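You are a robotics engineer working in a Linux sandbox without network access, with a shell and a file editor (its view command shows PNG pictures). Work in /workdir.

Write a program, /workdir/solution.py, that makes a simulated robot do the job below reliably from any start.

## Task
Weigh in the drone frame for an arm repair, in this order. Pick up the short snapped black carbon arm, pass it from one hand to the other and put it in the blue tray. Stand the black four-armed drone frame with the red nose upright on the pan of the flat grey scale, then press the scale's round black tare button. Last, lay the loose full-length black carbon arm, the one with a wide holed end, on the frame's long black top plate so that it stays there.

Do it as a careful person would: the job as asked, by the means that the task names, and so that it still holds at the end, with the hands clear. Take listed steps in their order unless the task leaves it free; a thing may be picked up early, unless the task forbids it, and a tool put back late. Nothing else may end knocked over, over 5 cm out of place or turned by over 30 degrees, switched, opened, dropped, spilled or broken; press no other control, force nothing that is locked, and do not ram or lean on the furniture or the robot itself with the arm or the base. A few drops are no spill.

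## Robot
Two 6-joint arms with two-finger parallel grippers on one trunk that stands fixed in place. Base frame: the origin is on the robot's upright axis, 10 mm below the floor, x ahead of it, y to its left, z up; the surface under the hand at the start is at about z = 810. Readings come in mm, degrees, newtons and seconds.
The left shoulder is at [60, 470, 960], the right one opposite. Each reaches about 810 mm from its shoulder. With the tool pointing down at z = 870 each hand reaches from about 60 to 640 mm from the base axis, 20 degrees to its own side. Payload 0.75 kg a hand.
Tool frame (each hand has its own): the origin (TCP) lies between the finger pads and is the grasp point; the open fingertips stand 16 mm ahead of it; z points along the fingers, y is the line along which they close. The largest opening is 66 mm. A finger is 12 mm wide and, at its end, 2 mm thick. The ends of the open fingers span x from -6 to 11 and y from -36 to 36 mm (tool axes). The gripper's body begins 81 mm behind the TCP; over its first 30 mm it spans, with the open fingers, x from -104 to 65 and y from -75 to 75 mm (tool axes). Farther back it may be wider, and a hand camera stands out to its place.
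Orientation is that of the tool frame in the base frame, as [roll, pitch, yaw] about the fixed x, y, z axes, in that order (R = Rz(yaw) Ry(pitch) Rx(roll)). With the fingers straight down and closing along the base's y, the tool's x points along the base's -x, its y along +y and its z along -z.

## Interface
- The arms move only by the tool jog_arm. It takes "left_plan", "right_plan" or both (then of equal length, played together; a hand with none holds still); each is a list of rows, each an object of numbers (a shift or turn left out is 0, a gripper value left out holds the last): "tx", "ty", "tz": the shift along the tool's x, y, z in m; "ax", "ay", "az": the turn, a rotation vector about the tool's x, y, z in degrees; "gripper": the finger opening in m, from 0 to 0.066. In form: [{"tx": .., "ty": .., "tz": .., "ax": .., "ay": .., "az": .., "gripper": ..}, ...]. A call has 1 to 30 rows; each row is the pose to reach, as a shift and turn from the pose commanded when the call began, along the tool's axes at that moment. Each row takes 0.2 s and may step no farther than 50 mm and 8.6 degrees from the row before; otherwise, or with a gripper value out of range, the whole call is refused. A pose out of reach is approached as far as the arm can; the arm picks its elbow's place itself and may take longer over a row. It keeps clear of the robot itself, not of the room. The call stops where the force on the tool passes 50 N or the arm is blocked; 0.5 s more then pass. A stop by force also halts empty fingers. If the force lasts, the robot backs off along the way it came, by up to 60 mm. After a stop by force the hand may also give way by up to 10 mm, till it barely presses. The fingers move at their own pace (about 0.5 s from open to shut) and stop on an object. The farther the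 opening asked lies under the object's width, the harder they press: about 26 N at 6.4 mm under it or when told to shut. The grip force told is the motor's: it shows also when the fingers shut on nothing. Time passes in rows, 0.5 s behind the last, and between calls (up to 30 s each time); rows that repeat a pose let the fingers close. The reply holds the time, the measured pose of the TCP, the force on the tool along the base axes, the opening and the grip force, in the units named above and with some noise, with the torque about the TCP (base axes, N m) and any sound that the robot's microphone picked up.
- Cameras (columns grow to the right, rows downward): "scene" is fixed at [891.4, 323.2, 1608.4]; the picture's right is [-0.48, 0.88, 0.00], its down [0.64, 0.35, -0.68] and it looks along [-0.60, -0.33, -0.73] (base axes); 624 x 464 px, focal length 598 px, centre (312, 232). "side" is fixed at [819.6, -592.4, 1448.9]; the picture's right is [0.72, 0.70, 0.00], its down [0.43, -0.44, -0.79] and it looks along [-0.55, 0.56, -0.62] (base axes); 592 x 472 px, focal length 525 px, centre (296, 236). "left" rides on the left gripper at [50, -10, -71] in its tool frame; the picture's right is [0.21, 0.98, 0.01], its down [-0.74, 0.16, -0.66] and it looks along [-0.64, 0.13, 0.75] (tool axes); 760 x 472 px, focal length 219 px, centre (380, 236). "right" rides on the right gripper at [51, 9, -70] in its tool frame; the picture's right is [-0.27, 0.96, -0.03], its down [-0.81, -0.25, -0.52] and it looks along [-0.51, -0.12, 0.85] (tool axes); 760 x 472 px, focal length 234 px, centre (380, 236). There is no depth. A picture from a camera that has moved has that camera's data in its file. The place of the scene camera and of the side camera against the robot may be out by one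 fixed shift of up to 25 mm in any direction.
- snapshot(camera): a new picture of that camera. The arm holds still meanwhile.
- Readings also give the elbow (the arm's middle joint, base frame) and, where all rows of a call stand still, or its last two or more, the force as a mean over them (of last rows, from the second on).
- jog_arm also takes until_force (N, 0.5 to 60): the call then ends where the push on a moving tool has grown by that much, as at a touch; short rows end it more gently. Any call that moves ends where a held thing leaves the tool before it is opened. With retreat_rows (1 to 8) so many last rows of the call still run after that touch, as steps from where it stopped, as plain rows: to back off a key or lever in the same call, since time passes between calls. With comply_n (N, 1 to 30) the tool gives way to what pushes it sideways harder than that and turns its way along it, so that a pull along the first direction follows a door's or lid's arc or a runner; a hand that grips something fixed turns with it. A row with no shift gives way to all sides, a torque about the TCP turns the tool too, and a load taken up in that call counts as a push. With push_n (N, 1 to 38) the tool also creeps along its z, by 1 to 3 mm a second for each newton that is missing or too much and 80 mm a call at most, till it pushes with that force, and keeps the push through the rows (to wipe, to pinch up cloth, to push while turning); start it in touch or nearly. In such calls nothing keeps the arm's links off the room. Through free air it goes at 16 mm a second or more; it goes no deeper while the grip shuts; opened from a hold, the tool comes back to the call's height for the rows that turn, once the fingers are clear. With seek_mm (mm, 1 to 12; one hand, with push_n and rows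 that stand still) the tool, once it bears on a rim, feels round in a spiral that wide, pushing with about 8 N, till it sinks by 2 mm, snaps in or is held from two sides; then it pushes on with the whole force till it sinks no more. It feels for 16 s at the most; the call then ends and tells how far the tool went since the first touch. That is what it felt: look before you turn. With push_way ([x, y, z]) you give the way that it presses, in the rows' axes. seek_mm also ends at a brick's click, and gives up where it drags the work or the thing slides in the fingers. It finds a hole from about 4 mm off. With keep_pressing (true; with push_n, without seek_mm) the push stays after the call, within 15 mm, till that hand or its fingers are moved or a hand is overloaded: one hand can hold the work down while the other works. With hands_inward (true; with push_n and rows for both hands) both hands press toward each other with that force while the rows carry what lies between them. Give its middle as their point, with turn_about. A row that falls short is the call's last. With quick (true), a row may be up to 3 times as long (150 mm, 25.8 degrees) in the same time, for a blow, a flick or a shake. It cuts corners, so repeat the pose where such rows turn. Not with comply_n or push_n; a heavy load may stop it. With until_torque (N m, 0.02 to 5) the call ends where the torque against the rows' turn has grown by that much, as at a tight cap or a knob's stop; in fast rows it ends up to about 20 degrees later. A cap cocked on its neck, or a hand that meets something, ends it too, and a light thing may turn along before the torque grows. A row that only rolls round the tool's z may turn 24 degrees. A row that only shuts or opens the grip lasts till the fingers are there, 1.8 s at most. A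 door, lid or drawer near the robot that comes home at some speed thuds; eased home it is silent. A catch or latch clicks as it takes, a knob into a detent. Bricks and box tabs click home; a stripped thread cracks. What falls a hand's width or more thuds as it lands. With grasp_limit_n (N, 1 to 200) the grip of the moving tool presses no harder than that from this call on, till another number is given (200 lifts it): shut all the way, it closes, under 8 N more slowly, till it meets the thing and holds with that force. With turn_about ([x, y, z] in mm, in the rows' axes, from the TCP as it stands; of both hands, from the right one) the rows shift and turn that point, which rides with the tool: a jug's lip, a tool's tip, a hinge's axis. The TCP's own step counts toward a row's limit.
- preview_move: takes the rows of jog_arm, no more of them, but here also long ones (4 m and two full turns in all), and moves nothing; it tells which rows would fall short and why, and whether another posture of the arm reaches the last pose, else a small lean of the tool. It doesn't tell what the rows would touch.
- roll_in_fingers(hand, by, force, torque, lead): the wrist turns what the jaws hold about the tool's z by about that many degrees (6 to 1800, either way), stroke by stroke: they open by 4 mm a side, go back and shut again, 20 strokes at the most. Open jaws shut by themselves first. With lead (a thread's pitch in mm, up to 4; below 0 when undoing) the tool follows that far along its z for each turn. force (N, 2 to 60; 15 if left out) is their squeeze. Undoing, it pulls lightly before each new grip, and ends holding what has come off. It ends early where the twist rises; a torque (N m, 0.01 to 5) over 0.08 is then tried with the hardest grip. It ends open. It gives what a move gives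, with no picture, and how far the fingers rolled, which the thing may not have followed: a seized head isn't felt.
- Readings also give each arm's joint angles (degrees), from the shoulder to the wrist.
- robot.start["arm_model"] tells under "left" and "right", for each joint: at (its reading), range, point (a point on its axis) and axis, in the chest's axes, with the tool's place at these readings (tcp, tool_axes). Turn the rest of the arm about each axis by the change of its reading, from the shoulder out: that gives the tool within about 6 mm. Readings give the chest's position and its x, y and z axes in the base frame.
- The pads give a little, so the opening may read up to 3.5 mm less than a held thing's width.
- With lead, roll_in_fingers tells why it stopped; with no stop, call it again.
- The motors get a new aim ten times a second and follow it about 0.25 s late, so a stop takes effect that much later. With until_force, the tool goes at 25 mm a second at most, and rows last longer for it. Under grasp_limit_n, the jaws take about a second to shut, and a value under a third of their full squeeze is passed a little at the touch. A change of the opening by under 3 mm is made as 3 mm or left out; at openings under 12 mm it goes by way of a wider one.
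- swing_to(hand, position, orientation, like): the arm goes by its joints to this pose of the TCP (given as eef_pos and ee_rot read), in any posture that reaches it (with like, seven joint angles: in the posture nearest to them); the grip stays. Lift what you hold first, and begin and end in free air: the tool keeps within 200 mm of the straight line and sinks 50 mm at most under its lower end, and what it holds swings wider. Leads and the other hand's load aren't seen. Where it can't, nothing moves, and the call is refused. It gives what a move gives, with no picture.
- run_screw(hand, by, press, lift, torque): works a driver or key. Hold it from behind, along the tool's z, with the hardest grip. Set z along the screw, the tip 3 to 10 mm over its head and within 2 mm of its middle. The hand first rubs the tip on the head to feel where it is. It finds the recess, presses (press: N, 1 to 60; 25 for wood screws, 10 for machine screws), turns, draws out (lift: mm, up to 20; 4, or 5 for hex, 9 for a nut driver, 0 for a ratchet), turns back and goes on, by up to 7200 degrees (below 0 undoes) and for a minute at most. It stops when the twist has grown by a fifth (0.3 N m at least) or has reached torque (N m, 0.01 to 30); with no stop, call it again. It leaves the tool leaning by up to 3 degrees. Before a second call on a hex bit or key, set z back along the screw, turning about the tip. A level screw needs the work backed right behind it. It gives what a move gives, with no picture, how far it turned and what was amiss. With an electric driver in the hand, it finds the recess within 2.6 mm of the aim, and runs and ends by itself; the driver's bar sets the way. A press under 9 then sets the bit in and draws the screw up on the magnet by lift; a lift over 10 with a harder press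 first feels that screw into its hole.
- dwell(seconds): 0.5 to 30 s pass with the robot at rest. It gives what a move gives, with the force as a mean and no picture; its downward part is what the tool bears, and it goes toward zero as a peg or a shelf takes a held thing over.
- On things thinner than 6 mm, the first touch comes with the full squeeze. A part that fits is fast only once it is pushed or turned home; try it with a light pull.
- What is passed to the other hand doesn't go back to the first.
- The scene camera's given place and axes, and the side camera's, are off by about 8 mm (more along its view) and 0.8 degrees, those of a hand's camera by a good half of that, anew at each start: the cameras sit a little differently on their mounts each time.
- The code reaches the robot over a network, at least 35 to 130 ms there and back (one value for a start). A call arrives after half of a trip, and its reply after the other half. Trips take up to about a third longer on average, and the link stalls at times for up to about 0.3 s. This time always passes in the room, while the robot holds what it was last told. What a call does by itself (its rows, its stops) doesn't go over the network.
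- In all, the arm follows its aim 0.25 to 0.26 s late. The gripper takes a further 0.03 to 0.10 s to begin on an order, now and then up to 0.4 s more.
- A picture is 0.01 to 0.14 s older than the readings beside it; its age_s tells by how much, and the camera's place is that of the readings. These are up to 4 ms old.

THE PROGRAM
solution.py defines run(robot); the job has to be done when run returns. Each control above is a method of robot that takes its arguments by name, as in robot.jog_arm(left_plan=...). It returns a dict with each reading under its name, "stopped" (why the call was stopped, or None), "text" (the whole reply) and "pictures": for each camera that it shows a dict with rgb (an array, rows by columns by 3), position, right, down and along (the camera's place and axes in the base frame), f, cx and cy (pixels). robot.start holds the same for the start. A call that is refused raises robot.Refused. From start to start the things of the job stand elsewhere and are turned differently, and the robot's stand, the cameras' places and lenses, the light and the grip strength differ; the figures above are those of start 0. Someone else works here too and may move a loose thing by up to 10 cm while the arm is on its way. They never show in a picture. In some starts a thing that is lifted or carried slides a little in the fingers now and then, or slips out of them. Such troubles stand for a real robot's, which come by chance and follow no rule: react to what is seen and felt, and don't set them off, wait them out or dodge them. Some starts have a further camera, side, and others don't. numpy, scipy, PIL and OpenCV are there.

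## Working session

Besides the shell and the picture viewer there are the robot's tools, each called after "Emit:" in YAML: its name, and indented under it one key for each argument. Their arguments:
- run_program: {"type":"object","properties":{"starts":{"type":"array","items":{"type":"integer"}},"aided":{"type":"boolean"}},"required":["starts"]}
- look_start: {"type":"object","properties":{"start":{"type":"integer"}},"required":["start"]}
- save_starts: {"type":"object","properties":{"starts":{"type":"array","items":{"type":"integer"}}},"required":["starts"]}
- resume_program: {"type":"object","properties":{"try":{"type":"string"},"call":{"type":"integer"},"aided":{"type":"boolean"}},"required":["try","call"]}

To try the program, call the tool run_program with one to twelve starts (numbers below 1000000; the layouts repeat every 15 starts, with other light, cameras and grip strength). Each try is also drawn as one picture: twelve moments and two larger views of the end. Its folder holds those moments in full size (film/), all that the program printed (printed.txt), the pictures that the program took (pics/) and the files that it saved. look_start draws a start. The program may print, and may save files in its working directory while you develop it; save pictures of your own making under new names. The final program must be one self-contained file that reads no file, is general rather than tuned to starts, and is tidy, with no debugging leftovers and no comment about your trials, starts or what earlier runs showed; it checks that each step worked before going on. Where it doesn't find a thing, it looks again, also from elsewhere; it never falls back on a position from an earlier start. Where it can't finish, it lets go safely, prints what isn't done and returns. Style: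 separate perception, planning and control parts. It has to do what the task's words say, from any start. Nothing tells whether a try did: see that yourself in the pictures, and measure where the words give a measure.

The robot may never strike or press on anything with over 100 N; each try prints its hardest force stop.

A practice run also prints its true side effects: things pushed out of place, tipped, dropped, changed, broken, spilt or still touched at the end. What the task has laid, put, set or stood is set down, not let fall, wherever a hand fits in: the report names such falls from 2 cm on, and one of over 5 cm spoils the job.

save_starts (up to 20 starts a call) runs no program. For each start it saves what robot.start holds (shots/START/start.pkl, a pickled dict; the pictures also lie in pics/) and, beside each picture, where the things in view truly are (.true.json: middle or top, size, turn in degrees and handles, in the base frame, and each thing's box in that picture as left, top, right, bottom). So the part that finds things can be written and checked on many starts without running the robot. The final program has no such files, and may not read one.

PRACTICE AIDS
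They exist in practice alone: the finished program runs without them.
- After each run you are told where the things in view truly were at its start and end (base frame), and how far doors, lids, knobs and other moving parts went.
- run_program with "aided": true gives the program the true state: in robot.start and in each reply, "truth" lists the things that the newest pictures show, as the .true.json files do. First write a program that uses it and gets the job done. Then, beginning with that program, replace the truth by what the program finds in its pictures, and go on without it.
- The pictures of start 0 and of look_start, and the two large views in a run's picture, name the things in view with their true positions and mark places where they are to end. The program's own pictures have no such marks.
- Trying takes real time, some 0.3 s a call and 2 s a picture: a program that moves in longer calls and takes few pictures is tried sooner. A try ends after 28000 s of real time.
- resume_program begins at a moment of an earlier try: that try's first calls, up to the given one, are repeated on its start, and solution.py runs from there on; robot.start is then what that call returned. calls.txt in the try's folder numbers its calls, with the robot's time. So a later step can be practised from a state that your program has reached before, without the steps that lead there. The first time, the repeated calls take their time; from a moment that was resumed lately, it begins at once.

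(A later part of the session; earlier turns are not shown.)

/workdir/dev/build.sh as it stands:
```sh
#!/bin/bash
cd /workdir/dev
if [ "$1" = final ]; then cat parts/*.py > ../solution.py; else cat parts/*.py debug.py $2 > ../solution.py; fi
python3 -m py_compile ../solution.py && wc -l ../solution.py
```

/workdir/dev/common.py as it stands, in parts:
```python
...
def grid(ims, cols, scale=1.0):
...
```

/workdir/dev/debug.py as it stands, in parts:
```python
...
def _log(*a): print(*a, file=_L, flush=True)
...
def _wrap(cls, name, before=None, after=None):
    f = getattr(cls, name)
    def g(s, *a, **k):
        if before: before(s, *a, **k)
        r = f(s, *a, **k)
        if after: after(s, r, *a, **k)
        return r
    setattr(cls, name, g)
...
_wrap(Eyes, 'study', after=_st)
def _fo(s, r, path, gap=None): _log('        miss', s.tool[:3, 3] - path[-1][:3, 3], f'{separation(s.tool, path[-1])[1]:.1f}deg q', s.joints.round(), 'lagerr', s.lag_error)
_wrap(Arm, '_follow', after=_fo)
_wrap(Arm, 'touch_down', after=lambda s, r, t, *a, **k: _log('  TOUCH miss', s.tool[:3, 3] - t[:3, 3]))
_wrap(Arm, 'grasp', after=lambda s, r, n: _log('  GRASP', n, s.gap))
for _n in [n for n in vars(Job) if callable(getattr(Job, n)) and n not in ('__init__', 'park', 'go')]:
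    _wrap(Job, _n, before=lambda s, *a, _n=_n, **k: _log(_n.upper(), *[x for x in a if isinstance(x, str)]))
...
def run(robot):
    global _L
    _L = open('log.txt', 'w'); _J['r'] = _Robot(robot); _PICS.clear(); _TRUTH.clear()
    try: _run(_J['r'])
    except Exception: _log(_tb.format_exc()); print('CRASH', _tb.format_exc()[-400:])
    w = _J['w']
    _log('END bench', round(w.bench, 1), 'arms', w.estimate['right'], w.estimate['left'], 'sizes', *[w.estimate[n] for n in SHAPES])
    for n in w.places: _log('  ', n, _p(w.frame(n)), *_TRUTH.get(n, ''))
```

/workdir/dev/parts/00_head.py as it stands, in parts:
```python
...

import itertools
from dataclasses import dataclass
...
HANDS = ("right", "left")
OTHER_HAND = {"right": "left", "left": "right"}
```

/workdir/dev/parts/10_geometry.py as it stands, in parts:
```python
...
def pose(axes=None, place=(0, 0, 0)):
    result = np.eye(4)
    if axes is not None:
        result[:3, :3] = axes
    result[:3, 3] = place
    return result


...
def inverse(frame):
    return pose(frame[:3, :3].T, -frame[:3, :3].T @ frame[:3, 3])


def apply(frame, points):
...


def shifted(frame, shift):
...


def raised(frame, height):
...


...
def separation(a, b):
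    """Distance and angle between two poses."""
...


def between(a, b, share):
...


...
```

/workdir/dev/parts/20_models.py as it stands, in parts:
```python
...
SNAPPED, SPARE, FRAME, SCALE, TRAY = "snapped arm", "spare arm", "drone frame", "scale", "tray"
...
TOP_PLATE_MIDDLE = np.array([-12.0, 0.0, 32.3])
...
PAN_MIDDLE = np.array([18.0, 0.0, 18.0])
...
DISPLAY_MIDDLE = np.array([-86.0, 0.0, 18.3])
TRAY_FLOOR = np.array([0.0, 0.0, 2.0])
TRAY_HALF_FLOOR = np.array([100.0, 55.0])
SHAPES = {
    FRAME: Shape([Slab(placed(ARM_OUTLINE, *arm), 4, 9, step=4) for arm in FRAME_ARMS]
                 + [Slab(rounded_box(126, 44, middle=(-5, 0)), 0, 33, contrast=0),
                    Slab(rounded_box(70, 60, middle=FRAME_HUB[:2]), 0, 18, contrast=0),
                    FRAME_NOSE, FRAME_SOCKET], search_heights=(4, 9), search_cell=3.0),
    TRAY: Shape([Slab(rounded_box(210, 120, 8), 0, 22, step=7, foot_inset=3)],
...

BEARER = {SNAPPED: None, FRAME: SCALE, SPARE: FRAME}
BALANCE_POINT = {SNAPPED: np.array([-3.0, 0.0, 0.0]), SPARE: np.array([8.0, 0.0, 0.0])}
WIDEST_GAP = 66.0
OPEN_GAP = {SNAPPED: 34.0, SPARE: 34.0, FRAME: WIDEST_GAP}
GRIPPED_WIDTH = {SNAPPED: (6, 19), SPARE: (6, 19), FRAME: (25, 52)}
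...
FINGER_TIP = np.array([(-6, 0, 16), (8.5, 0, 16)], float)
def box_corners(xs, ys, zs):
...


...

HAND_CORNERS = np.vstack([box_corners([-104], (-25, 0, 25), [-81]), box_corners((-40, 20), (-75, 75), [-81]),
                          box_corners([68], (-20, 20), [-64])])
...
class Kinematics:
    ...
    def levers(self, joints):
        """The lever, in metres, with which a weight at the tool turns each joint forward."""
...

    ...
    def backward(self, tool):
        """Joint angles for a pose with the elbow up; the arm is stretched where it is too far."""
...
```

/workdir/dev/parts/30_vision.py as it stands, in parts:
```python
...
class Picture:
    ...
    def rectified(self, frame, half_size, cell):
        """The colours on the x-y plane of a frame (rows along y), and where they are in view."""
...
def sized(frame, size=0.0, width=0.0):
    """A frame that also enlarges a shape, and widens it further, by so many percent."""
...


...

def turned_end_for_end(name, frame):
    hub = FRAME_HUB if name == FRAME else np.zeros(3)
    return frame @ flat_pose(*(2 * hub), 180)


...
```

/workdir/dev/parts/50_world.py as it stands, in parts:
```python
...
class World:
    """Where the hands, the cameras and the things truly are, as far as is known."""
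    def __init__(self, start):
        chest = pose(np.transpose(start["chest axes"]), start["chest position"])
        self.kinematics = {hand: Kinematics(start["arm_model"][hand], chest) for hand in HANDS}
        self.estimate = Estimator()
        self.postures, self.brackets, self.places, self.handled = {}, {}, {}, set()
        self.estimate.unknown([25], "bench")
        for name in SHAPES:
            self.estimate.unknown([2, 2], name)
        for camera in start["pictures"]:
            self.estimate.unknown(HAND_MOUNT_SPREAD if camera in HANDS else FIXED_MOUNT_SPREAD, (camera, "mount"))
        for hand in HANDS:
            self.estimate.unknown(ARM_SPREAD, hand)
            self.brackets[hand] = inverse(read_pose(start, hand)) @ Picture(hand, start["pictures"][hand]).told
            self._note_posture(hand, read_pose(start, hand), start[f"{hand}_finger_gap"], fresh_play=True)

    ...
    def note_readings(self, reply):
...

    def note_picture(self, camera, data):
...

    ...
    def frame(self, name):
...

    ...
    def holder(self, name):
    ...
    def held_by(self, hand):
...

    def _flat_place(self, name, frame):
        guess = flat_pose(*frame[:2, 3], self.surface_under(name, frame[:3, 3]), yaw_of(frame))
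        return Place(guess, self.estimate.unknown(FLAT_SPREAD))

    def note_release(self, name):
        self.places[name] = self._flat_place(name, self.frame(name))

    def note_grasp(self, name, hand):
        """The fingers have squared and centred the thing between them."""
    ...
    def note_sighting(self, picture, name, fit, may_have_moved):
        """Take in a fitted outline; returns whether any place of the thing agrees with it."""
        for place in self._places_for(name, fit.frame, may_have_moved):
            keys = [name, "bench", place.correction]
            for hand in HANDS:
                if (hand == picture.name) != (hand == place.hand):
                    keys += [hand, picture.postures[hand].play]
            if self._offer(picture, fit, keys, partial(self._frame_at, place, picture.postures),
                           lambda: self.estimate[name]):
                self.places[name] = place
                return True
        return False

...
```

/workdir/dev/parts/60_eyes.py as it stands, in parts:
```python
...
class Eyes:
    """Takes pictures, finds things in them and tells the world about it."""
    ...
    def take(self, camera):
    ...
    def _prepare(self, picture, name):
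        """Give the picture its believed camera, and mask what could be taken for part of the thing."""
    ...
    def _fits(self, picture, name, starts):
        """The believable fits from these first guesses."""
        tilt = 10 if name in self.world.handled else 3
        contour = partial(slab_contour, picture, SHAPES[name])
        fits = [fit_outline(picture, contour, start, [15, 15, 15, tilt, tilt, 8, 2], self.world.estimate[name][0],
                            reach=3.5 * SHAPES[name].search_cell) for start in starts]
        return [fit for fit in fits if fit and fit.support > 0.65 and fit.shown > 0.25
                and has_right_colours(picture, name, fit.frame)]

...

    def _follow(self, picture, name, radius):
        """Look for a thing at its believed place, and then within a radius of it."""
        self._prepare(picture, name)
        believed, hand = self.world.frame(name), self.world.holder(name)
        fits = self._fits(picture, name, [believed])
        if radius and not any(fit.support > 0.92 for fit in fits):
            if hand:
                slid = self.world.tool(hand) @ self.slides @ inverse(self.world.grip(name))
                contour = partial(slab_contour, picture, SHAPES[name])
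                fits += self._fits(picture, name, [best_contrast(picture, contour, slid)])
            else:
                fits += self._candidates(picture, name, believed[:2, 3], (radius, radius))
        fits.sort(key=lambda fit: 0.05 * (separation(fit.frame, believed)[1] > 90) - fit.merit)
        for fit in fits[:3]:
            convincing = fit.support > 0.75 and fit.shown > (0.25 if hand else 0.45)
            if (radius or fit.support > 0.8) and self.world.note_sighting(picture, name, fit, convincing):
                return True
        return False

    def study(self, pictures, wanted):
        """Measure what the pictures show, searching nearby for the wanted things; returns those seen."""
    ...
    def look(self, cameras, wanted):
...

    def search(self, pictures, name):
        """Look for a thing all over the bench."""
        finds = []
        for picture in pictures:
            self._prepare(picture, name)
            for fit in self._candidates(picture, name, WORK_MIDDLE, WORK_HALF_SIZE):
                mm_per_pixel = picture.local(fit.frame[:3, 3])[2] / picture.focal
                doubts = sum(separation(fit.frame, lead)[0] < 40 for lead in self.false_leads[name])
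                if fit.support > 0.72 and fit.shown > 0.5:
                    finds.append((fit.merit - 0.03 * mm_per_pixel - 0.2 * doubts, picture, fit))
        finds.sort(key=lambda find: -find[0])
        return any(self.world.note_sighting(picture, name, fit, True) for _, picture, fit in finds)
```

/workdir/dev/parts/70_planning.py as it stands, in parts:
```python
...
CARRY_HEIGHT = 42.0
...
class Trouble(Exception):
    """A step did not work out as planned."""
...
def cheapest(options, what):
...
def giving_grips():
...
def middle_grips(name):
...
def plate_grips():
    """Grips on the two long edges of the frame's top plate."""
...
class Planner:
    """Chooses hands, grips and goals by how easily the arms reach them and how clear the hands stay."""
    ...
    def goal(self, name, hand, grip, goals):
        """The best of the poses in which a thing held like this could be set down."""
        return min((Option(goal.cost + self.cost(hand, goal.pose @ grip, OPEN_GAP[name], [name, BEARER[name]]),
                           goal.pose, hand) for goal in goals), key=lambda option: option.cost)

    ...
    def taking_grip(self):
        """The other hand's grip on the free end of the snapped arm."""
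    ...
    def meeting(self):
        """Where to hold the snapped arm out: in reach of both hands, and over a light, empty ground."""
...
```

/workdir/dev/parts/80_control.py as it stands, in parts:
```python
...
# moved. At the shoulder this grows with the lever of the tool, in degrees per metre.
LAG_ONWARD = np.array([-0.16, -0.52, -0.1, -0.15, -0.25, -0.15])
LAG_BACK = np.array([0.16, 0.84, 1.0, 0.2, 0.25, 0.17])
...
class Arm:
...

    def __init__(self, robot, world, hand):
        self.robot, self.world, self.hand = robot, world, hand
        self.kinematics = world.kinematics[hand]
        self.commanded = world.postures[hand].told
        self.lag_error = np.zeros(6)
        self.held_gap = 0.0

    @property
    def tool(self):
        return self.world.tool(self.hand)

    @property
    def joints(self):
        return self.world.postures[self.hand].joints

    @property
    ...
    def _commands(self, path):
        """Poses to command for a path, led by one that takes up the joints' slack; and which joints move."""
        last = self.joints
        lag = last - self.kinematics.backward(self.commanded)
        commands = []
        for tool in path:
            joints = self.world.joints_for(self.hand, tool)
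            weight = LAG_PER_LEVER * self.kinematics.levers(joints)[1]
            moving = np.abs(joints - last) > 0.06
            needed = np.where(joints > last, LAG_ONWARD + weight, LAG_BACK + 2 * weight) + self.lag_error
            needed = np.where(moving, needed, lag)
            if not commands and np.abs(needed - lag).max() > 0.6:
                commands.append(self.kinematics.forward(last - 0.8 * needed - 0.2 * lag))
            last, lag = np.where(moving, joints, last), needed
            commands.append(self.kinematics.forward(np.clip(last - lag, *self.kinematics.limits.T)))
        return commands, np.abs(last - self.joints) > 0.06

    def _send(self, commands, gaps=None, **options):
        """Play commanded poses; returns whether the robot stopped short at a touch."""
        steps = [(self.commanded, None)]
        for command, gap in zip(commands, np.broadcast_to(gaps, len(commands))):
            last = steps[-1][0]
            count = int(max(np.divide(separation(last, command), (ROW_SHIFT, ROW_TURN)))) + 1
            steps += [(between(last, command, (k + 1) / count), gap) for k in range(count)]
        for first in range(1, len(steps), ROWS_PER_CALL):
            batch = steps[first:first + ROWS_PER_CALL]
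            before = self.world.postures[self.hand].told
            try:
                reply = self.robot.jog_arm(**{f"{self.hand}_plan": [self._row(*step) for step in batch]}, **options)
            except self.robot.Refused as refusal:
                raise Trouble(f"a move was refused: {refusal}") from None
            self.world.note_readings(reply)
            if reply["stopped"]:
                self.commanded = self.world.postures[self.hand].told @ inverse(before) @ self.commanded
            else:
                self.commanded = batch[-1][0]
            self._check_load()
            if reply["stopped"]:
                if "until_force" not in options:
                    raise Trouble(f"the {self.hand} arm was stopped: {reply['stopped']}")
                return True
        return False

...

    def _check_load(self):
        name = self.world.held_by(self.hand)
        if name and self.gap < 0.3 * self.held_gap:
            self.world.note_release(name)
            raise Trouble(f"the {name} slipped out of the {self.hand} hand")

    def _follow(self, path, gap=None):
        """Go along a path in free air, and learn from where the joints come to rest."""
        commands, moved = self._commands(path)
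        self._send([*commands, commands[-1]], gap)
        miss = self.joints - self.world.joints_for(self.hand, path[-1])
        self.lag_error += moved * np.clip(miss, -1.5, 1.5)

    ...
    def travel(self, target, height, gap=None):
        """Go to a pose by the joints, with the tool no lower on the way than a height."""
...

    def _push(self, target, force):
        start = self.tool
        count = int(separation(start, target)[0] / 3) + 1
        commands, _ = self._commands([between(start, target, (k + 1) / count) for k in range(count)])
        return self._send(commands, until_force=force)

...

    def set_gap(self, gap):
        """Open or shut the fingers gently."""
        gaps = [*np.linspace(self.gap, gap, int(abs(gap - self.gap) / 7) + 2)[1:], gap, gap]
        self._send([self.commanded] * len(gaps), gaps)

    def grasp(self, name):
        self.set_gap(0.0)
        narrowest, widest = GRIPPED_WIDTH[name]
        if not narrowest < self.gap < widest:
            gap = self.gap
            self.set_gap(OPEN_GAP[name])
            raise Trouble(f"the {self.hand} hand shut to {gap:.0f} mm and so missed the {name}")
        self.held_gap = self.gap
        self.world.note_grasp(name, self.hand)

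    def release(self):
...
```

```bash
cd /workdir/runs/006_start0; sed -n '/STAND_FRAME/,$p' log.txt | sed -z 's/\n        miss/ miss/g' | sed 's/gap [0-9.]* [0-9.]*//; s/lagerr.*//; s/  */ /g' | cut -c1-170; cat > /workdir/dev/mont.py <<'E'
import sys,glob,cv2
from common import grid
d=glob.glob(f'/workdir/runs/{sys.argv[1]}')[0]
fs=[f for n in sys.argv[2:] for f in sorted(glob.glob(f'{d}/ov_{int(n):03d}_*.jpg'))]
cv2.imwrite('/workdir/view/a.png',grid([cv2.imread(f) for f in fs],min(3,len(fs)) if len(fs)!=4 else 2,0.75 if len(fs)>4 else 1))
E
ls ov_*| tr '\n' ' '
```

```text
STAND_FRAME_ON_SCALE
PICK drone frame
 plan drone frame right cost 5.9 (625.2,-132.0,34.8 y176 t-38,0)
_APPROACH drone frame
 #43 t82 l n5 [439.8 274.6 919.9] F [-4. 2. -9.] miss [-0. 0. 1.1] 0.2deg q [ 27. 44. 57. 1. 116. 12.] 
 #44 t86 l n15 [ 291.2 374.6 1007.6] F [13. -4. 4.] miss [-5.1 2.5 -3.5] 0.3deg q [ 23. -20. 121. -1. 79. 0.] 
 #45 t89 r n15 [ 565.2 -115.6 929.9] F [-17. -18. -0.] miss [ 3.5 5.3 -2.9] 0.3deg q [ 45. 41. 62. -38. 58. 61.] 
 #46 PIC right: dr 0.97/1.0/1
 drone frame seen (660.1,-134.2,-0.0 y-4 t-0,0) true [ 657. -129. 810. 845.] -4.0 0
 #47 t92 r n7 [ 602.6 -120.3 884.5] F [-20. -17. 2.] miss [2.1 2.2 4.4] 0.8deg q [ 42. 49. 56. -38. 54. 59.] 
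 #48 PIC right: dr 0.95/0.7/1
 drone frame seen (660.1,-134.2,-0.0 y-4 t-0,0) true [ 657. -129. 810. 845.] -4.0 0
 #49 t93 r n5 [ 628.8 -123.4 860. ] F [-26. -21. -1.] miss [1.1 1. 2.4] 0.3deg q [ 40. 57. 45. -35. 56. 54.] 
 #50 t95 r n4 [ 627.1 -125.4 854. ] F [27. 23. -4.] miss [-0.7 -1.2 -3.9] 0.6deg q [ 40. 56. 47. -36. 55. 55.] 
 #51 t96 r n4 [ 627.4 -123.8 858.4] F [-2. -1. -8.] miss [-0.4 0.4 0.6] 0.2deg q [ 40. 56. 47. -36. 55. 56.] 
 #52 t97 r n4 [ 628. -123.2 846.1] F [-2. -1. 4.] miss [0.2 0.9 1.4] 0.6deg q [ 40. 57. 47. -37. 53. 57.] 
 #53 t101 r n12 [ 627.3 -123.4 843.3] F [11. 10. 4.] 
 GRASP drone frame 40.3
 #54 t102 r n5 [ 625.4 -125.1 860.7] F [-3. -3. -9.] miss [-1.8 -1.2 -7.5] 1.1deg q [ 40. 56. 46. -35. 56. 54.] 
 #55 PIC right: dr 0.98/0.5/1
 drone frame seen (658.2,-135.1,17.2 y-4 t-1,-0) [-1. 0.1 0.1 0.2 0.1 -0.3] true [ 655. -130. 825. 863.] -4.0 1
SET_DOWN drone frame
CARRY drone frame
 #56 t104 r n4 [ 626.4 -125.9 885.1] F [ -4. -2. -11.] miss [ 1.4 -0.5 0.8] 0.2deg q [ 40. 55. 44. -34. 59. 53.] 
 #57 t107 r n11 [414.7 -71.5 890.2] F [11. 19. -7.] miss [ 0.6 -5.8 -1.1] 0.8deg q [ 63. 35. 82. -48. 62. 95.] 
 #58 PIC scene: dr 0.93/0.8/1 tr* 0.97/1.0/2724,2 sc 0.89/0.5/13 sp 0.99/0.7/2 sn 0.97/1.0/0
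 #59 PIC side: tr 0.99/1.0/1 sc 0.80/0.6/30 sp 0.98/1.0/1 sn 0.99/1.0/28
 #60 PIC right: dr 0.98/0.5/10 sc 0.98/0.3/3 sp 0.98/0.7/4
 drone frame seen (443.4,-88.0,42.7 y-12 t0,-0) [-1. 0.1 0. 0.3 0.4 -0.2] true [440. -81. 852. 888.] -12.0 0
 scale seen (424.6,-79.2,0.5 y-12 t0,0) true [422. -72. 810. 828.] -13.0 0
 #61 t110 r n4 [412.8 -68. 878.8] F [ -9. -18. 1.] miss [-0.8 -1.8 -0.2] 0.3deg q [ 63. 36. 82. -48. 62. 96.] 
 #62 t111 r n3 [413.1 -66.9 871.7] F [ -9. -16. 2.] miss [-0.5 -0.8 -0.3] 0.3deg q [ 63. 37. 82. -48. 62. 96.] 
 #63 t112 r n6 {'until_force': 4.0} [413. -66.6 870.4] F [ 5. 12. -2.] stopped in row 3 (right hand): the force on the tool changed by as much as was asked; the commanded
 #64 t114 r n6 {'until_force': 4.0} [411. -70.9 866.2] F [-1. -5. 0.] stopped in row 3 (right hand): the force on the tool changed by as much as was asked; the commanded 
 TOUCH miss [-2.8 -5. -0. ]
 #65 t116 r n5 [409.9 -72.2 864.1] F [ 5. 12. -0.] 
 #66 t117 r n6 [407.8 -75. 913.8] F [-3. -4. -7.] miss [-2. -2. 4.8] 0.4deg q [ 63. 32. 81. -46. 66. 91.] 
PRESS_TARE_BUTTON
 #67 t119 r n3 [407.4 -75.4 923.8] F [-0. -2. -8.] miss [-0.4 -0.2 -1. ] 0.4deg q [ 63. 32. 80. -45. 68. 89.] 
 #68 t123 r n20 [ 335.3 -114.7 923.2] F [ 9. 13. -2.] miss [ 0.5 -3.2 -0.8] 1.7deg q [54. 24. 83. -5. 77. -6.] 
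 #69 PIC right: dr 0.95/0.6/2 sc 0.85/0.4/3 sp 0.97/1.0/9
 scale seen (424.7,-79.2,0.4 y-12 t0,0) true [422. -72. 810. 828.] -13.0 0
 drone frame seen (438.6,-88.0,18.3 y-12 t0,0) true [436. -81. 828. 863.] -12.0 0
 #70 t126 r n6 [ 334.4 -112.3 878.6] F [3. 4. 6.] miss [0.2 0.1 0.1] 0.5deg q [54. 27. 88. -4. 69. -7.] 
 #71 PIC right: dr 0.93/0.5/1 sp 0.96/1.0/9
 scale NOT SEEN (424.7,-79.2,0.5 y-12 t0,0) true [422. -72. 810. 828.] -13.0 0
 #72 t127 r n4 [ 334.8 -113.8 858.1] F [3. 4. 7.] miss [ 0.5 -1.6 0.8] 0.6deg q [54. 28. 89. -5. 66. -7.] 
 #73 t129 r n4 [ 333.8 -111.9 857.6] F [-10. -16. 0.] miss [-0.4 0.4 0.5] 0.1deg q [54. 29. 89. -4. 66. -7.] 
 #74 t130 r n4 [ 333.6 -111.9 850. ] F [4. 4. 6.] miss [-0.4 0.4 -0.1] 0.3deg q [54. 29. 89. -4. 65. -8.] 
 #75 t132 r n5 {'until_force': 8.0} [ 333.5 -111.9 842.1] F [-4. -7. -1.] stopped in row 5 (right hand): the force on the tool changed by as much as was asked; the comman
 TOUCH miss [-0.4 0.3 -2. ]
 #76 t134 r n8 [ 339. -110.5 931.5] F [ -1. -2. -11.] miss [3.8 1.8 7.6] 0.8deg q [54. 24. 82. -5. 77. -7.] 
 #77 PIC right: dr 0.94/0.5/1 sc 0.80/0.5/6 sp 0.97/1.0/6
 scale seen (424.7,-79.3,0.4 y-12 t0,0) true [422. -72. 810. 828.] -13.0 0
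LAY_SPARE_ARM_ON_FRAME
PICK spare arm
 plan spare arm right cost 0.7 (429.9,-203.8,16.0 y176 t-0,-0)
_APPROACH spare arm
 #78 t138 r n15 [ 428.9 -200.5 932.5] F [-11. -8. -2.] miss [-2.2 0.6 -0.1] 0.8deg q [38. 24. 80. -4. 79. 39.] 
 #79 PIC right: dr 0.88/0.7/1 sp 0.98/1.0/7
 spare arm seen (420.7,-203.3,0.0 y-4 t0,-0) true [ 417. -196. 810. 815.] -4.0 0
 #80 t140 r n7 [ 430.1 -202.6 869.1] F [5. 2. 6.] miss [-0.5 -1.8 0.6] 0.3deg q [38. 28. 87. -5. 68. 40.] 
 #81 PIC right: sp 0.98/1.0/12
 spare arm seen (420.7,-203.3,0.0 y-4 t0,-0) true [ 417. -196. 810. 815.] -4.0 0
 #82 t142 r n4 [ 429.4 -200.8 835.7] F [-1. -2. 5.] miss [-0.8 0.3 -1.5] 0.1deg q [38. 32. 88. -5. 63. 40.] 
 #83 t143 r n3 [ 428.6 -201. 830.4] F [-3. -1. 5.] miss [-1.6 0.1 0.1] 0.5deg q [38. 32. 88. -4. 63. 40.] 
 #84 t144 r n5 {'until_force': 4.0} [ 430.7 -199.9 825. ] F [-1. -1. -1.] stopped in row 4 (right hand): the force on the tool changed by as much as was asked; the comman
 TOUCH miss [0.6 1. 0.8]
 #85 t147 r n7 [ 429. -200.5 824.9] F [2. 3. 1.] 
 GRASP spare arm 10.8
 #86 t148 r n5 [ 431.9 -199. 857.6] F [-2. -2. -9.] miss [2.5 1.7 7.9] 0.6deg q [38. 30. 86. -5. 67. 40.] 
 #87 PIC right: sp 0.97/0.5/1
 spare arm seen (422.8,-201.8,31.3 y-4 t-4,-2) [-1.2 -0.1 2.9 1.5 4.5 0.6] true [ 420. -194. 842. 849.] -4.0 1
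SET_DOWN spare arm
CARRY spare arm
 #88 t150 r n6 [ 434.5 -199.2 911.8] F [-3. -1. -9.] miss [ 2.2 0.1 -0.2] 0.2deg q [38. 27. 81. -4. 76. 40.] 
 #89 t155 r n20 [431. -79. 911.3] F [-19. -21. -5.] miss [1.1 1.4 1.2] 0.6deg q [ 47. 41. 56. -1. 83. -34.] 
 #90 PIC scene: dr 0.97/0.8/1 tr 0.97/1.0/1 sc 0.89/0.5/4 sn 0.97/1.0/2
 #91 PIC side: dr 0.93/0.9/4 tr 0.99/0.9/1 sc 0.87/0.6/18 sn 0.99/1.0/1
 #92 PIC right: dr 0.93/0.4/16 sc 0.95/0.5/5
 spare arm NOT SEEN (427.2,-87.8,86.3 y78 t0,-0) [-1.2 -0.1 2.9 1.4 4.5 0.6] true [424. -81. 892. 908.] 78.0 5
 drone frame seen (439.2,-88.3,17.9 y-12 t0,0) true [436. -81. 828. 863.] -12.0 0
 #93 t157 r n5 [428.6 -81.2 887. ] F [0. 1. 5.] miss [-1.5 -0.5 -1.4] 0.3deg q [ 47. 42. 59. -1. 80. -34.] 
 #94 t158 r n3 [430.7 -82.2 880.5] F [5. 7. 6.] miss [ 0.7 -1.5 -1. ] 0.3deg q [ 47. 42. 60. -1. 79. -35.] 
 #95 t160 r n5 {'until_force': 4.0} [430.7 -80.8 874.8] F [4. 5. 1.] stopped in row 5 (right hand): the force on the tool changed by as much as was asked; the commanded p
 TOUCH miss [ 0.8 -0.1 -0.6]
 #96 t162 r n5 [429.9 -81.7 874.8] F [-4. -4. -0.] 
 #97 t164 r n6 [432.4 -79.5 928.8] F [-3. -3. -8.] miss [1.9 2.1 9.2] 0.8deg q [ 47. 40. 54. -1. 86. -34.] 
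 #98 t168 r n15 [ 301.8 -369.4 1014. ] F [12. 6. 3.] miss [-0.7 -3.4 -0.2] 1.0deg q [ 25. -16. 116. -4. 83. 0.] 
 #99 PIC scene: dr 0.94/0.9/20 tr 0.97/1.0/1 sc 0.92/0.7/1 sp! 0.66/0.9/ sp! 0.67/0.8/ sn 0.97/1.0/3
 #100 PIC side: dr 0.92/0.8/15 tr 0.99/1.0/1 sc 0.90/0.7/10 sn 0.99/1.0/0
END bench 812.2 arms [ -1.1 -0.2 -0.3 4.5 -2.7 0.6 -5.9 -14.6 2.1 -0. ] [-0.3 1.6 -0.7 0.9 1. -0.7 2.5 -3.4 4.9 -1.5] sizes [ 0.9 -0.1] [-0.5 0.1] [-0. -0.4] [ 0.9 -0.3] 
 drone frame (439.2,-88.2,17.8 y-12 t0,-0) [436. -80. 828. 863.] -12.0 0
 tray (436.8,262.5,-1.2 y164 t-0,0) [433. 269. 810. 832.] 164.0 0
 scale (425.2,-79.5,0.3 y-12 t0,0) [422. -72. 810. 828.] -13.0 0
 spare arm (427.3,-89.7,50.4 y78 t0,0) [424. -83. 860. 865.] 78.0 0
 snapped arm (408.0,274.8,3.7 y164 t-0,0) [405. 281. 814. 819.] 164.0 0
ov_000_left.jpg ov_000_right.jpg ov_000_scene.jpg ov_000_side.jpg ov_003_right.jpg ov_004_left.jpg ov_006_right.jpg ov_008_right.jpg ov_014_right.jpg ov_017_right.jpg ov_020_left.jpg ov_022_right.jpg ov_023_left.jpg ov_032_scene.jpg ov_033_side.jpg ov_034_left.jpg ov_046_right.jpg ov_048_right.jpg ov_055_right.jpg ov_058_scene.jpg ov_059_side.jpg ov_060_right.jpg ov_069_right.jpg ov_071_right.jpg ov_077_right.jpg ov_079_right.jpg ov_081_right.jpg ov_087_right.jpg ov_090_scene.jpg ov_091_side.jpg ov_092_right.jpg ov_099_scene.jpg ov_100_side.jpg 
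```

```bash
cd /workdir/dev; python3 mont.py 006_start0 22 23 34 48 69 71 77 92 100
```

```text
(no output)
```

View /workdir/view/a.png

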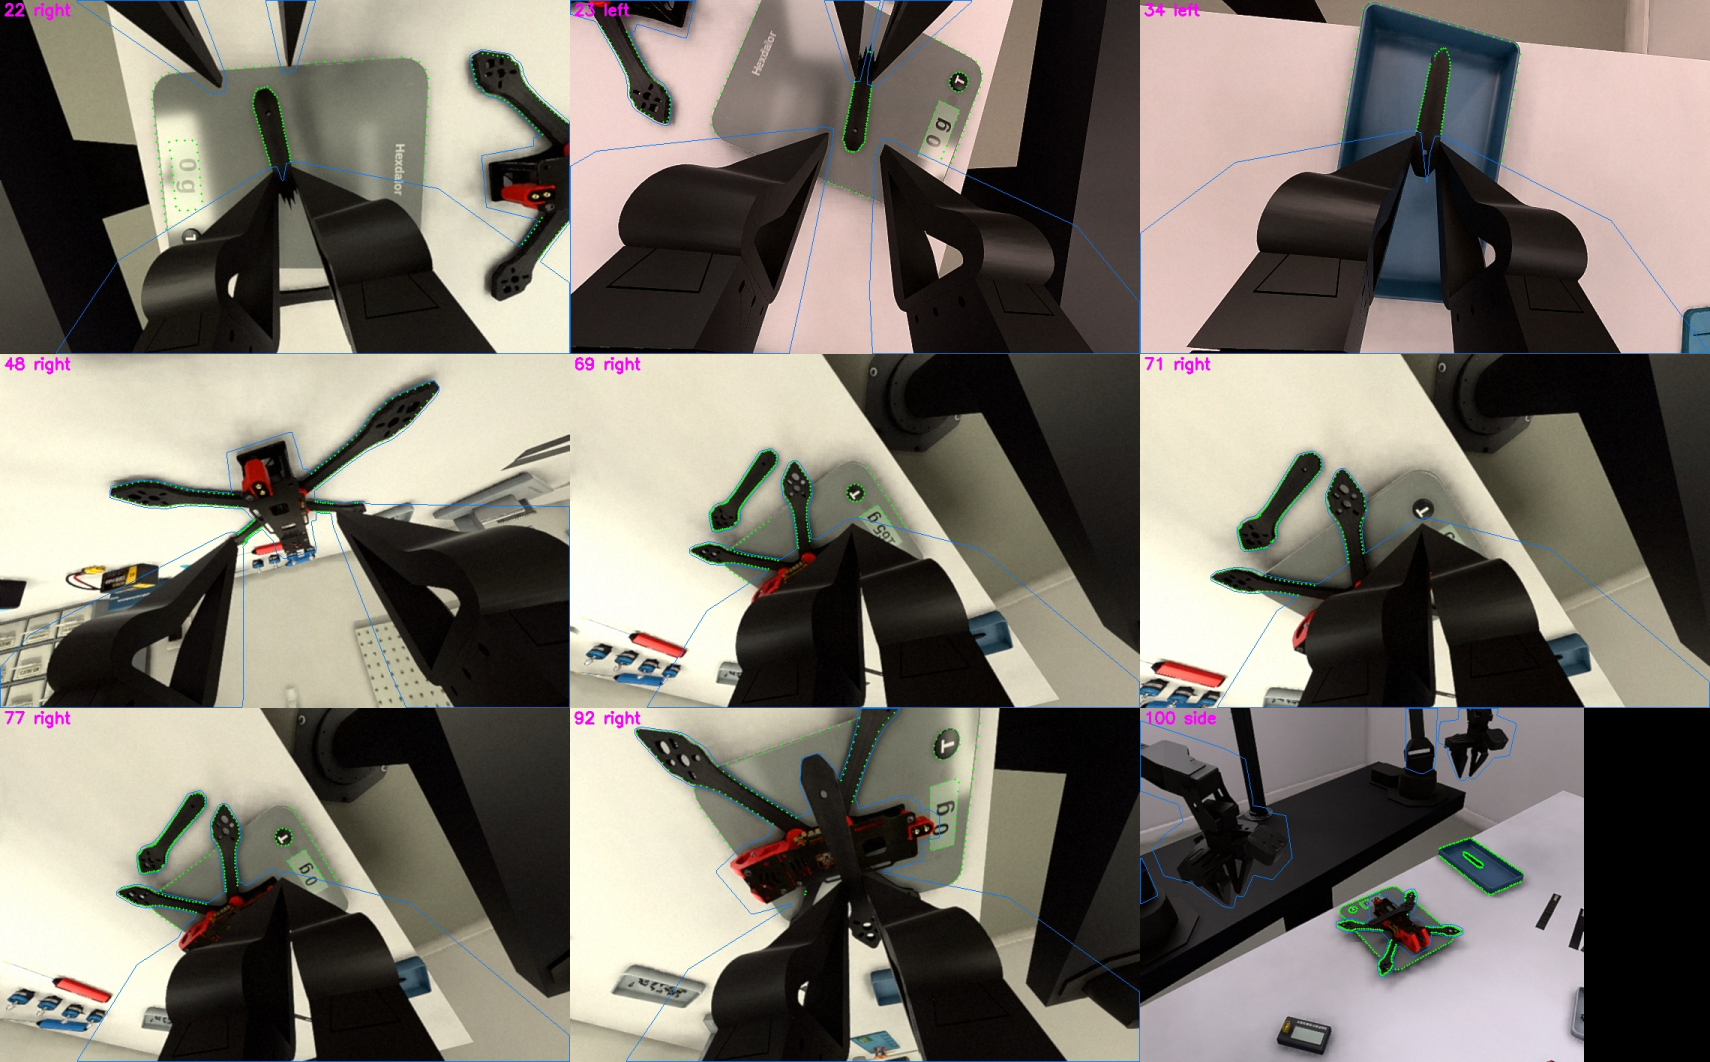

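```bash
cd /workdir/dev; python3 - <<'E'
def sub(p,*pairs):
    p='/workdir/dev/'+p; s=open(p).read()
    for a,b in zip(pairs[::2],pairs[1::2]):
        assert s.count(a)==1,(p,a,s.count(a)); s=s.replace(a,b)
    open(p,'w').write(s)
def cut(p,a,b,new):
    p='/workdir/dev/'+p; s=open(p).read(); i=s.index(a); j=s.index(b,i) if b else len(s)
    open(p,'w').write(s[:i]+new+s[j:])
import inspect
open('/workdir/dev/ed.py','w').write('''def sub(p,*pairs):
    p='/workdir/dev/'+p; s=open(p).read()
    for a,b in zip(pairs[::2],pairs[1::2]):
        assert s.count(a)==1,(p,a,s.count(a)); s=s.replace(a,b)
    open(p,'w').write(s)
def cut(p,a,b,new):
    p='/workdir/dev/'+p; s=open(p).read(); i=s.index(a); j=s.index(b,i) if b else len(s)
    open(p,'w').write(s[:i]+new+s[j:])
''')
sub('parts/20_models.py','TRAY_FLOOR = np.array([0.0, 0.0, 2.0])','TRAY_FLOOR = np.array([0.0, 0.0, 4.0])','box_corners([-104], (-25, 0, 25), [-81])','box_corners([-104], (-25, 0, 25), [-100])',
 'BEARER = {SNAPPED: None,','BEARER = {SNAPPED: TRAY,')
sub('parts/70_planning.py','[name, BEARER[name]]','{name, BEARER[name]} - {TRAY}')
sub('parts/50_world.py','self.places, self.handled = {}, {}, {}, set()','self.places = {}, {}, {}\n        self.handled, self.unconfirmed = set(), set()',
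'''        self.places[name] = self._flat_place(name, self.frame(name))
''','''        self.places[name] = self._flat_place(name, self.frame(name))
        self.unconfirmed.add(name)
''','''                self.places[name] = place
''','''                self.places[name] = place
                self.unconfirmed.discard(name)
''','''    def _flat_place(''','''    def rests_on(self, name, middle, half_size):
        """Whether a thing was seen to lie level on this patch of the thing that is to bear it."""
        local = inverse(self.frame(BEARER[name])) @ self.frame(name)
        return (not self.holder(name) and name not in self.unconfirmed and local[2, 2] > 0.98
                and (np.abs(local[:3, 3] - middle) < [*half_size, 6]).all())

    def _flat_place(''')
sub('parts/60_eyes.py','fit.shown > 0.25\n','fit.shown > 0.12\n','(0.25 if hand else 0.45)','(0.2 if hand else 0.4)',
'''    def search(self''','''    def display_digits(self, camera):
        """How many digits the scale shows, or None if its display cannot be read."""
        picture = self.take(camera)
        self.study([picture], [SCALE])
        self._prepare(picture, SCALE)
        length = lettering_length(picture, sized(self.world.frame(SCALE), *self.world.estimate[SCALE]))
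        return length and round((length - UNIT_LENGTH) / DIGIT_LENGTH)

    def search(self''')
sub('parts/20_models.py','TRAY_FLOOR =','DIGIT_LENGTH, UNIT_LENGTH = 10.0, 16.0\nTRAY_FLOOR =')
sub('parts/30_vision.py','def turned_end_for_end','''def lettering_length(picture, frame):
    """The length of the writing on the display of a scale at this pose, or None if it is not legible."""
    cell = 0.5
    colours, shown, _ = picture.rectified(frame @ pose(place=DISPLAY_MIDDLE), (9.5, 27.5), cell)
    grey = colours.mean(axis=2) + 1
    ink = (1 - grey / ndimage.grey_closing(grey, 15)) * shown
    columns = ndimage.uniform_filter1d(ink, 5, axis=1).max(axis=1)
    if shown.mean(axis=1).min() < 0.6 or columns.max() < 0.08:
        return None
    return cell * np.ptp(np.flatnonzero(columns > 0.45 * columns.max()))


def turned_end_for_end''')
cut('parts/80_control.py','LAG_ONWARD =','    @property','''LAGS = np.array([[-0.16, -0.52, -0.1, -0.15, -0.25, -0.15], [0.16, 0.4, 0.7, 0.2, 0.25, 0.17]])
LAGS_PER_LEVER = np.array([[0, 1.5, 0, 0, 0, 0], [0, 3.0, 0, 0, 0, 0]])


class Arm:
    """Moves one soft arm so that its tool truly gets to the poses asked for."""

    def __init__(self, robot, world, hand):
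        self.robot, self.world, self.hand = robot, world, hand
        self.kinematics = world.kinematics[hand]
        self.commanded = world.postures[hand].told
        self.lags = LAGS.copy()
        self.onward = np.ones(6, bool)

    def anchor(self):
        """Command the present pose outright, since rows only tell changes of a pose that is not reported."""
        self.commanded = self.world.postures[self.hand].told
        angles = Rotation.from_matrix(self.commanded[:3, :3]).as_euler("xyz", degrees=True)
        with contextlib.suppress(self.robot.Refused):
            self.world.note_readings(self.robot.swing_to(hand=self.hand, position=self.commanded[:3, 3].tolist(),
                                                         orientation=angles.tolist()))

''')
cut('parts/80_control.py','            weight = LAG_PER','            if not commands','''            onward = joints > last
            moving = np.abs(joints - last) > np.where(onward == self.onward, 0.03, 0.15)
            self.onward = np.where(moving, onward, self.onward)
            lags = self.lags + LAGS_PER_LEVER * self.kinematics.levers(joints)[1]
            needed = np.where(moving, np.where(onward, *lags), lag)
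''')
sub('parts/80_control.py','self.lag_error += moved * np.clip(miss, -1.5, 1.5)','self.lags += np.where([self.onward, ~self.onward], 0.7, 0.2) * moved * np.clip(miss, -1.5, 1.5)',
 'np.abs(last - self.joints) > 0.06','np.abs(last - self.joints) > 0.03','        self.held_gap = self.gap\n','','            self._check_load()','            self._check_loads()')
cut('parts/80_control.py','    def _check_load(','    def _follow','''    def _check_loads(self):
        for hand, posture in self.world.postures.items():
            name = self.world.held_by(hand)
            if name and posture.gap < GRIPPED_WIDTH[name][0] / 2:
                self.world.note_release(name)
                raise Trouble(f"the {name} slipped out of the {hand} hand")

''')
cut('parts/80_control.py','    def _push(','    def set_gap','''    def _push_down(self, depth, force):
        start = self.tool
        commands, _ = self._commands([raised(start, -step) for step in np.linspace(0, depth, 6)[1:]])
        return self._send(commands, until_force=force)

    def touch_down(self, height, force=4.0):
        """Lower the tool, from just over the height at which it should bear on something, until it does."""
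        self.move(raised(self.tool, min(height + 7 - self.tool[2, 3], -3)))
        for _ in range(4):
            before = self.tool[2, 3]
            stopped = self._push_down(10 + force, force)
            sunk = before - self.tool[2, 3]
            if stopped and (self.tool[2, 3] < height + 1.5 or sunk < 0.7):
                return
            if not stopped and sunk < 4:
                self._send([raised(self.commanded, 10 + force - sunk)])
                return
        raise Trouble(f"the {self.hand} hand felt nothing under it")

    def ease_off(self):
        """Take the weight off the fingertips without lifting them."""
        self._send(self._commands([raised(self.tool, 10)])[0][:-1] or [self.commanded])

''')
sub('parts/00_head.py','import itertools','import contextlib\nimport itertools')
sub('debug.py',"'lagerr', s.lag_error)","''); _DATA.append((s.hand, _J.get('touch'+s.hand, 0), s.world.held_by(s.hand), s.onward.copy(), _J['q0'], s.joints, s.kinematics.backward(s.commanded), s.kinematics.levers(s.joints), s.tool[:3, 3] - path[-1][:3, 3]))",
 "_wrap(Arm, '_follow', after=_fo)","_DATA = []\n_wrap(Arm, '_follow', before=lambda s, *a: _J.update(q0=s.joints), after=_fo)\n_ll = lettering_length\ndef lettering_length(p, f):\n    r = _ll(p, f); _log('  LETTERING', r); return r",
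 "s.tool[:3, 3] - t[:3, 3]))","round(s.tool[2, 3] - t, 1)))","    w = _J['w']\n","    w = _J['w']; _pickle.dump(_DATA, open('data.pkl', 'wb')); _DATA.clear()\n",
 "                snd =","                if rep['stopped']: _J['touch'+h] = _J.get('touch'+h, 0) + 1\n                snd =", "_L = open('log.txt', 'w');","_L = open('log.txt', 'w'); _J.clear();",
 "('__init__', 'park', 'go')","('__init__', 'park', 'go', 'next_step')")
E
cat > parts/90_job.py <<'E'
# ======================================================================
# The job
# ======================================================================

REPLANS = 4
MISHAPS = 12


class Job:
    """The steps of the task. Each can be begun again from whatever state a mishap has left."""

    def __init__(self, robot):
        self.robot = robot
        self.world = World(robot.start)
        self.eyes = Eyes(robot, self.world)
        self.planner = Planner(self.world)
        self.arms = {hand: Arm(robot, self.world, hand) for hand in HANDS}
        self.taker = None
        self.tared = False
        self.steps = [
            ("pass the snapped arm from hand to hand and put it in the tray", self.put_snapped_arm_in_tray,
             lambda: self.taker and self.world.rests_on(SNAPPED, TRAY_FLOOR, TRAY_HALF_FLOOR)),
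            ("stand the drone frame on the scale", self.stand_frame_on_scale,
             lambda: self.world.rests_on(FRAME, PAN_MIDDLE, (20, 20))),
            ("press the tare button", self.press_tare_button, lambda: self.tared),
            ("lay the spare arm on the frame's top plate", self.lay_spare_arm_on_frame,
             lambda: self.world.rests_on(SPARE, TOP_PLATE_MIDDLE, (30, 14))),
        ]

    # ---- getting about ----

    def go(self, hand, target, gap=None):
        """Travel with an empty hand, with the other one out of the way."""
        self.park(OTHER_HAND[hand])
        self.arms[hand].travel(target, self.world.bench + 110, gap)

    def park(self, hand):
        rest = self.planner.rest(hand)
        if not self.world.held_by(hand) and separation(self.arms[hand].tool, rest)[0] > 70:
            self.arms[hand].travel(rest, self.world.bench + 110)

    def carry(self, name, goal):
        """Bring a held thing over a pose, just clear of what lies between."""
        height = max(self.world.bench + CARRY_HEIGHT[name], goal[2, 3])
        target = raised(goal, height - goal[2, 3]) @ self.world.grip(name)
        self.arms[self.world.holder(name)].travel(target, target[2, 3])

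    def back_off(self):
        """Draw empty hands back from whatever they are near."""
        for hand, arm in self.arms.items():
            if not self.world.held_by(hand) and arm.tool[2, 3] < self.world.bench + 100:
                arm.move(arm.tool @ pose(place=[0, 0, -60]))

    # ---- finding things ----

    def survey(self):
        pictures = {camera: self.world.note_picture(camera, data)
                    for camera, data in self.robot.start["pictures"].items()}
        fixed = [pictures[camera] for camera in self.eyes.fixed]
        for name in SHAPES:
            self.eyes.search(fixed, name)
        self.eyes.study(fixed + [pictures[hand] for hand in HANDS], SHAPES)
        for arm in self.arms.values():
            arm.anchor()

    def find(self, name):
        """Find a thing that is not where it was thought to be, from one viewpoint after another."""
        def found_by(cameras):
            pictures = [self.eyes.take(camera) for camera in cameras]
            return name in self.eyes.study(pictures, SHAPES) or self.eyes.search(pictures, name)

        self.world.unconfirmed.add(name)
        loaded = [hand for hand in HANDS if self.world.held_by(hand)]
        for hand in HANDS:
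            self.park(hand)
        for hand in loaded:
            arm = self.arms[hand]
            arm.move(shifted(arm.tool, [0, 0.4 * (self.planner.rest(hand)[1, 3] - arm.tool[1, 3]), 0]))
        if found_by(self.eyes.fixed + loaded):
            return
        for hand, lookout in [] if loaded else self.planner.lookouts(name):
            self.go(hand, lookout, WIDEST_GAP)
            if found_by([hand]):
                return
        raise Trouble(f"the {name} is nowhere to be seen")

    # ---- picking up and setting down ----

    def pick(self, name, hands, grips, goals=None):
        """Approach a thing in stages, looking at each, and plan anew if it has been moved."""
        for _ in range(REPLANS):
            grip = self.planner.grip(name, hands, grips, goals and goals())
            if self.approach(name, grip, OPEN_GAP[name]):
                break
        else:
            raise Trouble(f"the {name} does not stay in sight")
        arm = self.arms[grip.hand]
        target = self.world.frame(name) @ grip.pose
        arm.move(raised(target, 13), within=2.5)
        if name == FRAME:
            arm.move(target, within=3.0)
        else:
            arm.touch_down(target[2, 3])
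        arm.grasp(name)
        arm.move(raised(arm.tool, 25))
        self.eyes.look([grip.hand], [name])

    def approach(self, name, grip, gap):
        """Bring a hand near a pose on a thing; returns whether the thing is still where the plan had it."""
        planned = self.world.frame(name)
        for distance, move in ((110, partial(self.go, grip.hand)), (45, self.arms[grip.hand].move)):
            move(self.world.frame(name) @ grip.pose @ pose(place=[0, 0, -distance]), gap)
            if name not in self.eyes.look([grip.hand], [name]):
                self.eyes.false_leads[name].append(self.world.frame(name))
                self.find(name)
                return False
            if np.greater(separation(planned, self.world.frame(name)), (15, 10)).any():
                return False
        return True

    def set_down(self, name, goals):
        """Carry a held thing to the best of its goals, look at both again, and lower it until it rests."""
        hand, bearer = self.world.holder(name), BEARER[name]
        arm = self.arms[hand]
        self.park(OTHER_HAND[hand])
        for _ in range(REPLANS):
            planned = self.world.frame(bearer)
            goal = cheapest([self.planner.goal(name, hand, self.world.grip(name), goals())], f"the {bearer}").pose
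            self.carry(name, goal)
            if bearer not in self.eyes.look([*self.eyes.fixed, hand], [name, bearer]):
                self.find(bearer)
            elif np.less(separation(planned, self.world.frame(bearer)), (12, 8)).all():
                break
        else:
            raise Trouble(f"the {bearer} does not stay in sight")
        goal = self.world.frame(bearer) @ inverse(planned) @ goal
        target = goal @ self.world.grip(name)
        target = raised(target, max(0.0, goal[2, 3] - apply(target, FINGER_TIP)[:, 2].min()))
        arm.move(raised(target, 13), within=4.0)
        arm.touch_down(target[2, 3])
        arm.ease_off()
        arm.release()
        arm.move(raised(arm.tool, 30))
        arm.move(arm.tool @ pose(place=[0, 0, -50]), WIDEST_GAP)
        self.eyes.look([hand], [name, bearer])

    # ---- the steps ----

    def hand_over(self):
        giver = self.arms[self.world.holder(SNAPPED)]
        taker = self.arms[OTHER_HAND[giver.hand]]
        self.park(taker.hand)
        self.carry(SNAPPED, self.planner.meeting())
        self.eyes.look([giver.hand], [SNAPPED])

        def target(distance):
            return self.world.frame(SNAPPED) @ self.planner.taking_grip() @ pose(place=[0, 0, -distance])

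        self.go(taker.hand, target(90), OPEN_GAP[SNAPPED])
        self.eyes.look([taker.hand], [SNAPPED])
        taker.move(target(30))
        if SNAPPED not in self.eyes.look([giver.hand, taker.hand], [SNAPPED]):
            raise Trouble("the snapped arm cannot be made out between the hands")
        taker.move(target(0), within=2.0)
        taker.grasp(SNAPPED)
        giver.release()
        self.taker = taker.hand
        giver.move(giver.tool @ pose(place=[0, 0, -70]))

    def put_snapped_arm_in_tray(self):
        if not self.taker:
            if not self.world.holder(SNAPPED):
                giver = "right" if self.world.frame(SNAPPED)[1, 3] < self.world.frame(TRAY)[1, 3] else "left"
                self.pick(SNAPPED, [giver], giving_grips())
            self.hand_over()
        elif not self.world.holder(SNAPPED):
            self.pick(SNAPPED, [self.taker], middle_grips(SNAPPED), self.planner.tray_goals)
        self.set_down(SNAPPED, self.planner.tray_goals)

    def stand_frame_on_scale(self):
        self.tared = False
        if not self.world.holder(FRAME):
            self.pick(FRAME, HANDS, plate_grips(), self.planner.pan_goals)
        self.set_down(FRAME, self.planner.pan_goals)

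    def press_tare_button(self):
        """Press harder each time until the display has gone from the frame's weight to a lone zero."""
        for force in (8.0, 18.0, 32.0):
            press = self.planner.press()
            if not self.approach(SCALE, press, 0.0):
                return
            arm = self.arms[press.hand]
            target = self.world.frame(SCALE) @ press.pose
            arm.move(raised(target, 13), within=2.0)
            arm.touch_down(target[2, 3] - BUTTON_TRAVEL, force)
            arm.move(raised(arm.tool, 70))
            arm.move(self.planner.display_view(target), WIDEST_GAP)
            readings = (self.eyes.display_digits(camera) for camera in [press.hand, *self.eyes.fixed])
            self.tared = next(filter(None, readings), None) == 1
            if self.tared:
                return
        raise Trouble("the scale does not show zero")

    def open_steps(self):
        return [(words, do) for words, do, done in self.steps if len(self.world.places) < len(SHAPES) or not done()]

    def advance(self):
        """Do the next thing that is due; returns whether the job is complete."""
        self.back_off()
        for name in SHAPES:
            if name not in self.world.places or name in self.world.unconfirmed:
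                self.find(name)
        if self.open_steps():
            self.open_steps()[0][1]()
            return False
        for hand in HANDS:
            self.park(hand)
        self.eyes.look(self.eyes.fixed, SHAPES)
        return not self.open_steps()


def run(robot):
    job = Job(robot)
    job.survey()
    for _ in range(len(job.steps) + 1 + MISHAPS):
        try:
            if job.advance():
                print("The job is done.")
                return
        except Trouble as trouble:
            print(f"Trouble: {trouble}.")
    for words, _ in job.open_steps():
        print(f"Not done: {words}.")
E
sed -i "s/'go', 'next_step'/'go', 'open_steps', 'back_off', 'advance'/" debug.py; ./build.sh
```

```text
1636 ../solution.py
```

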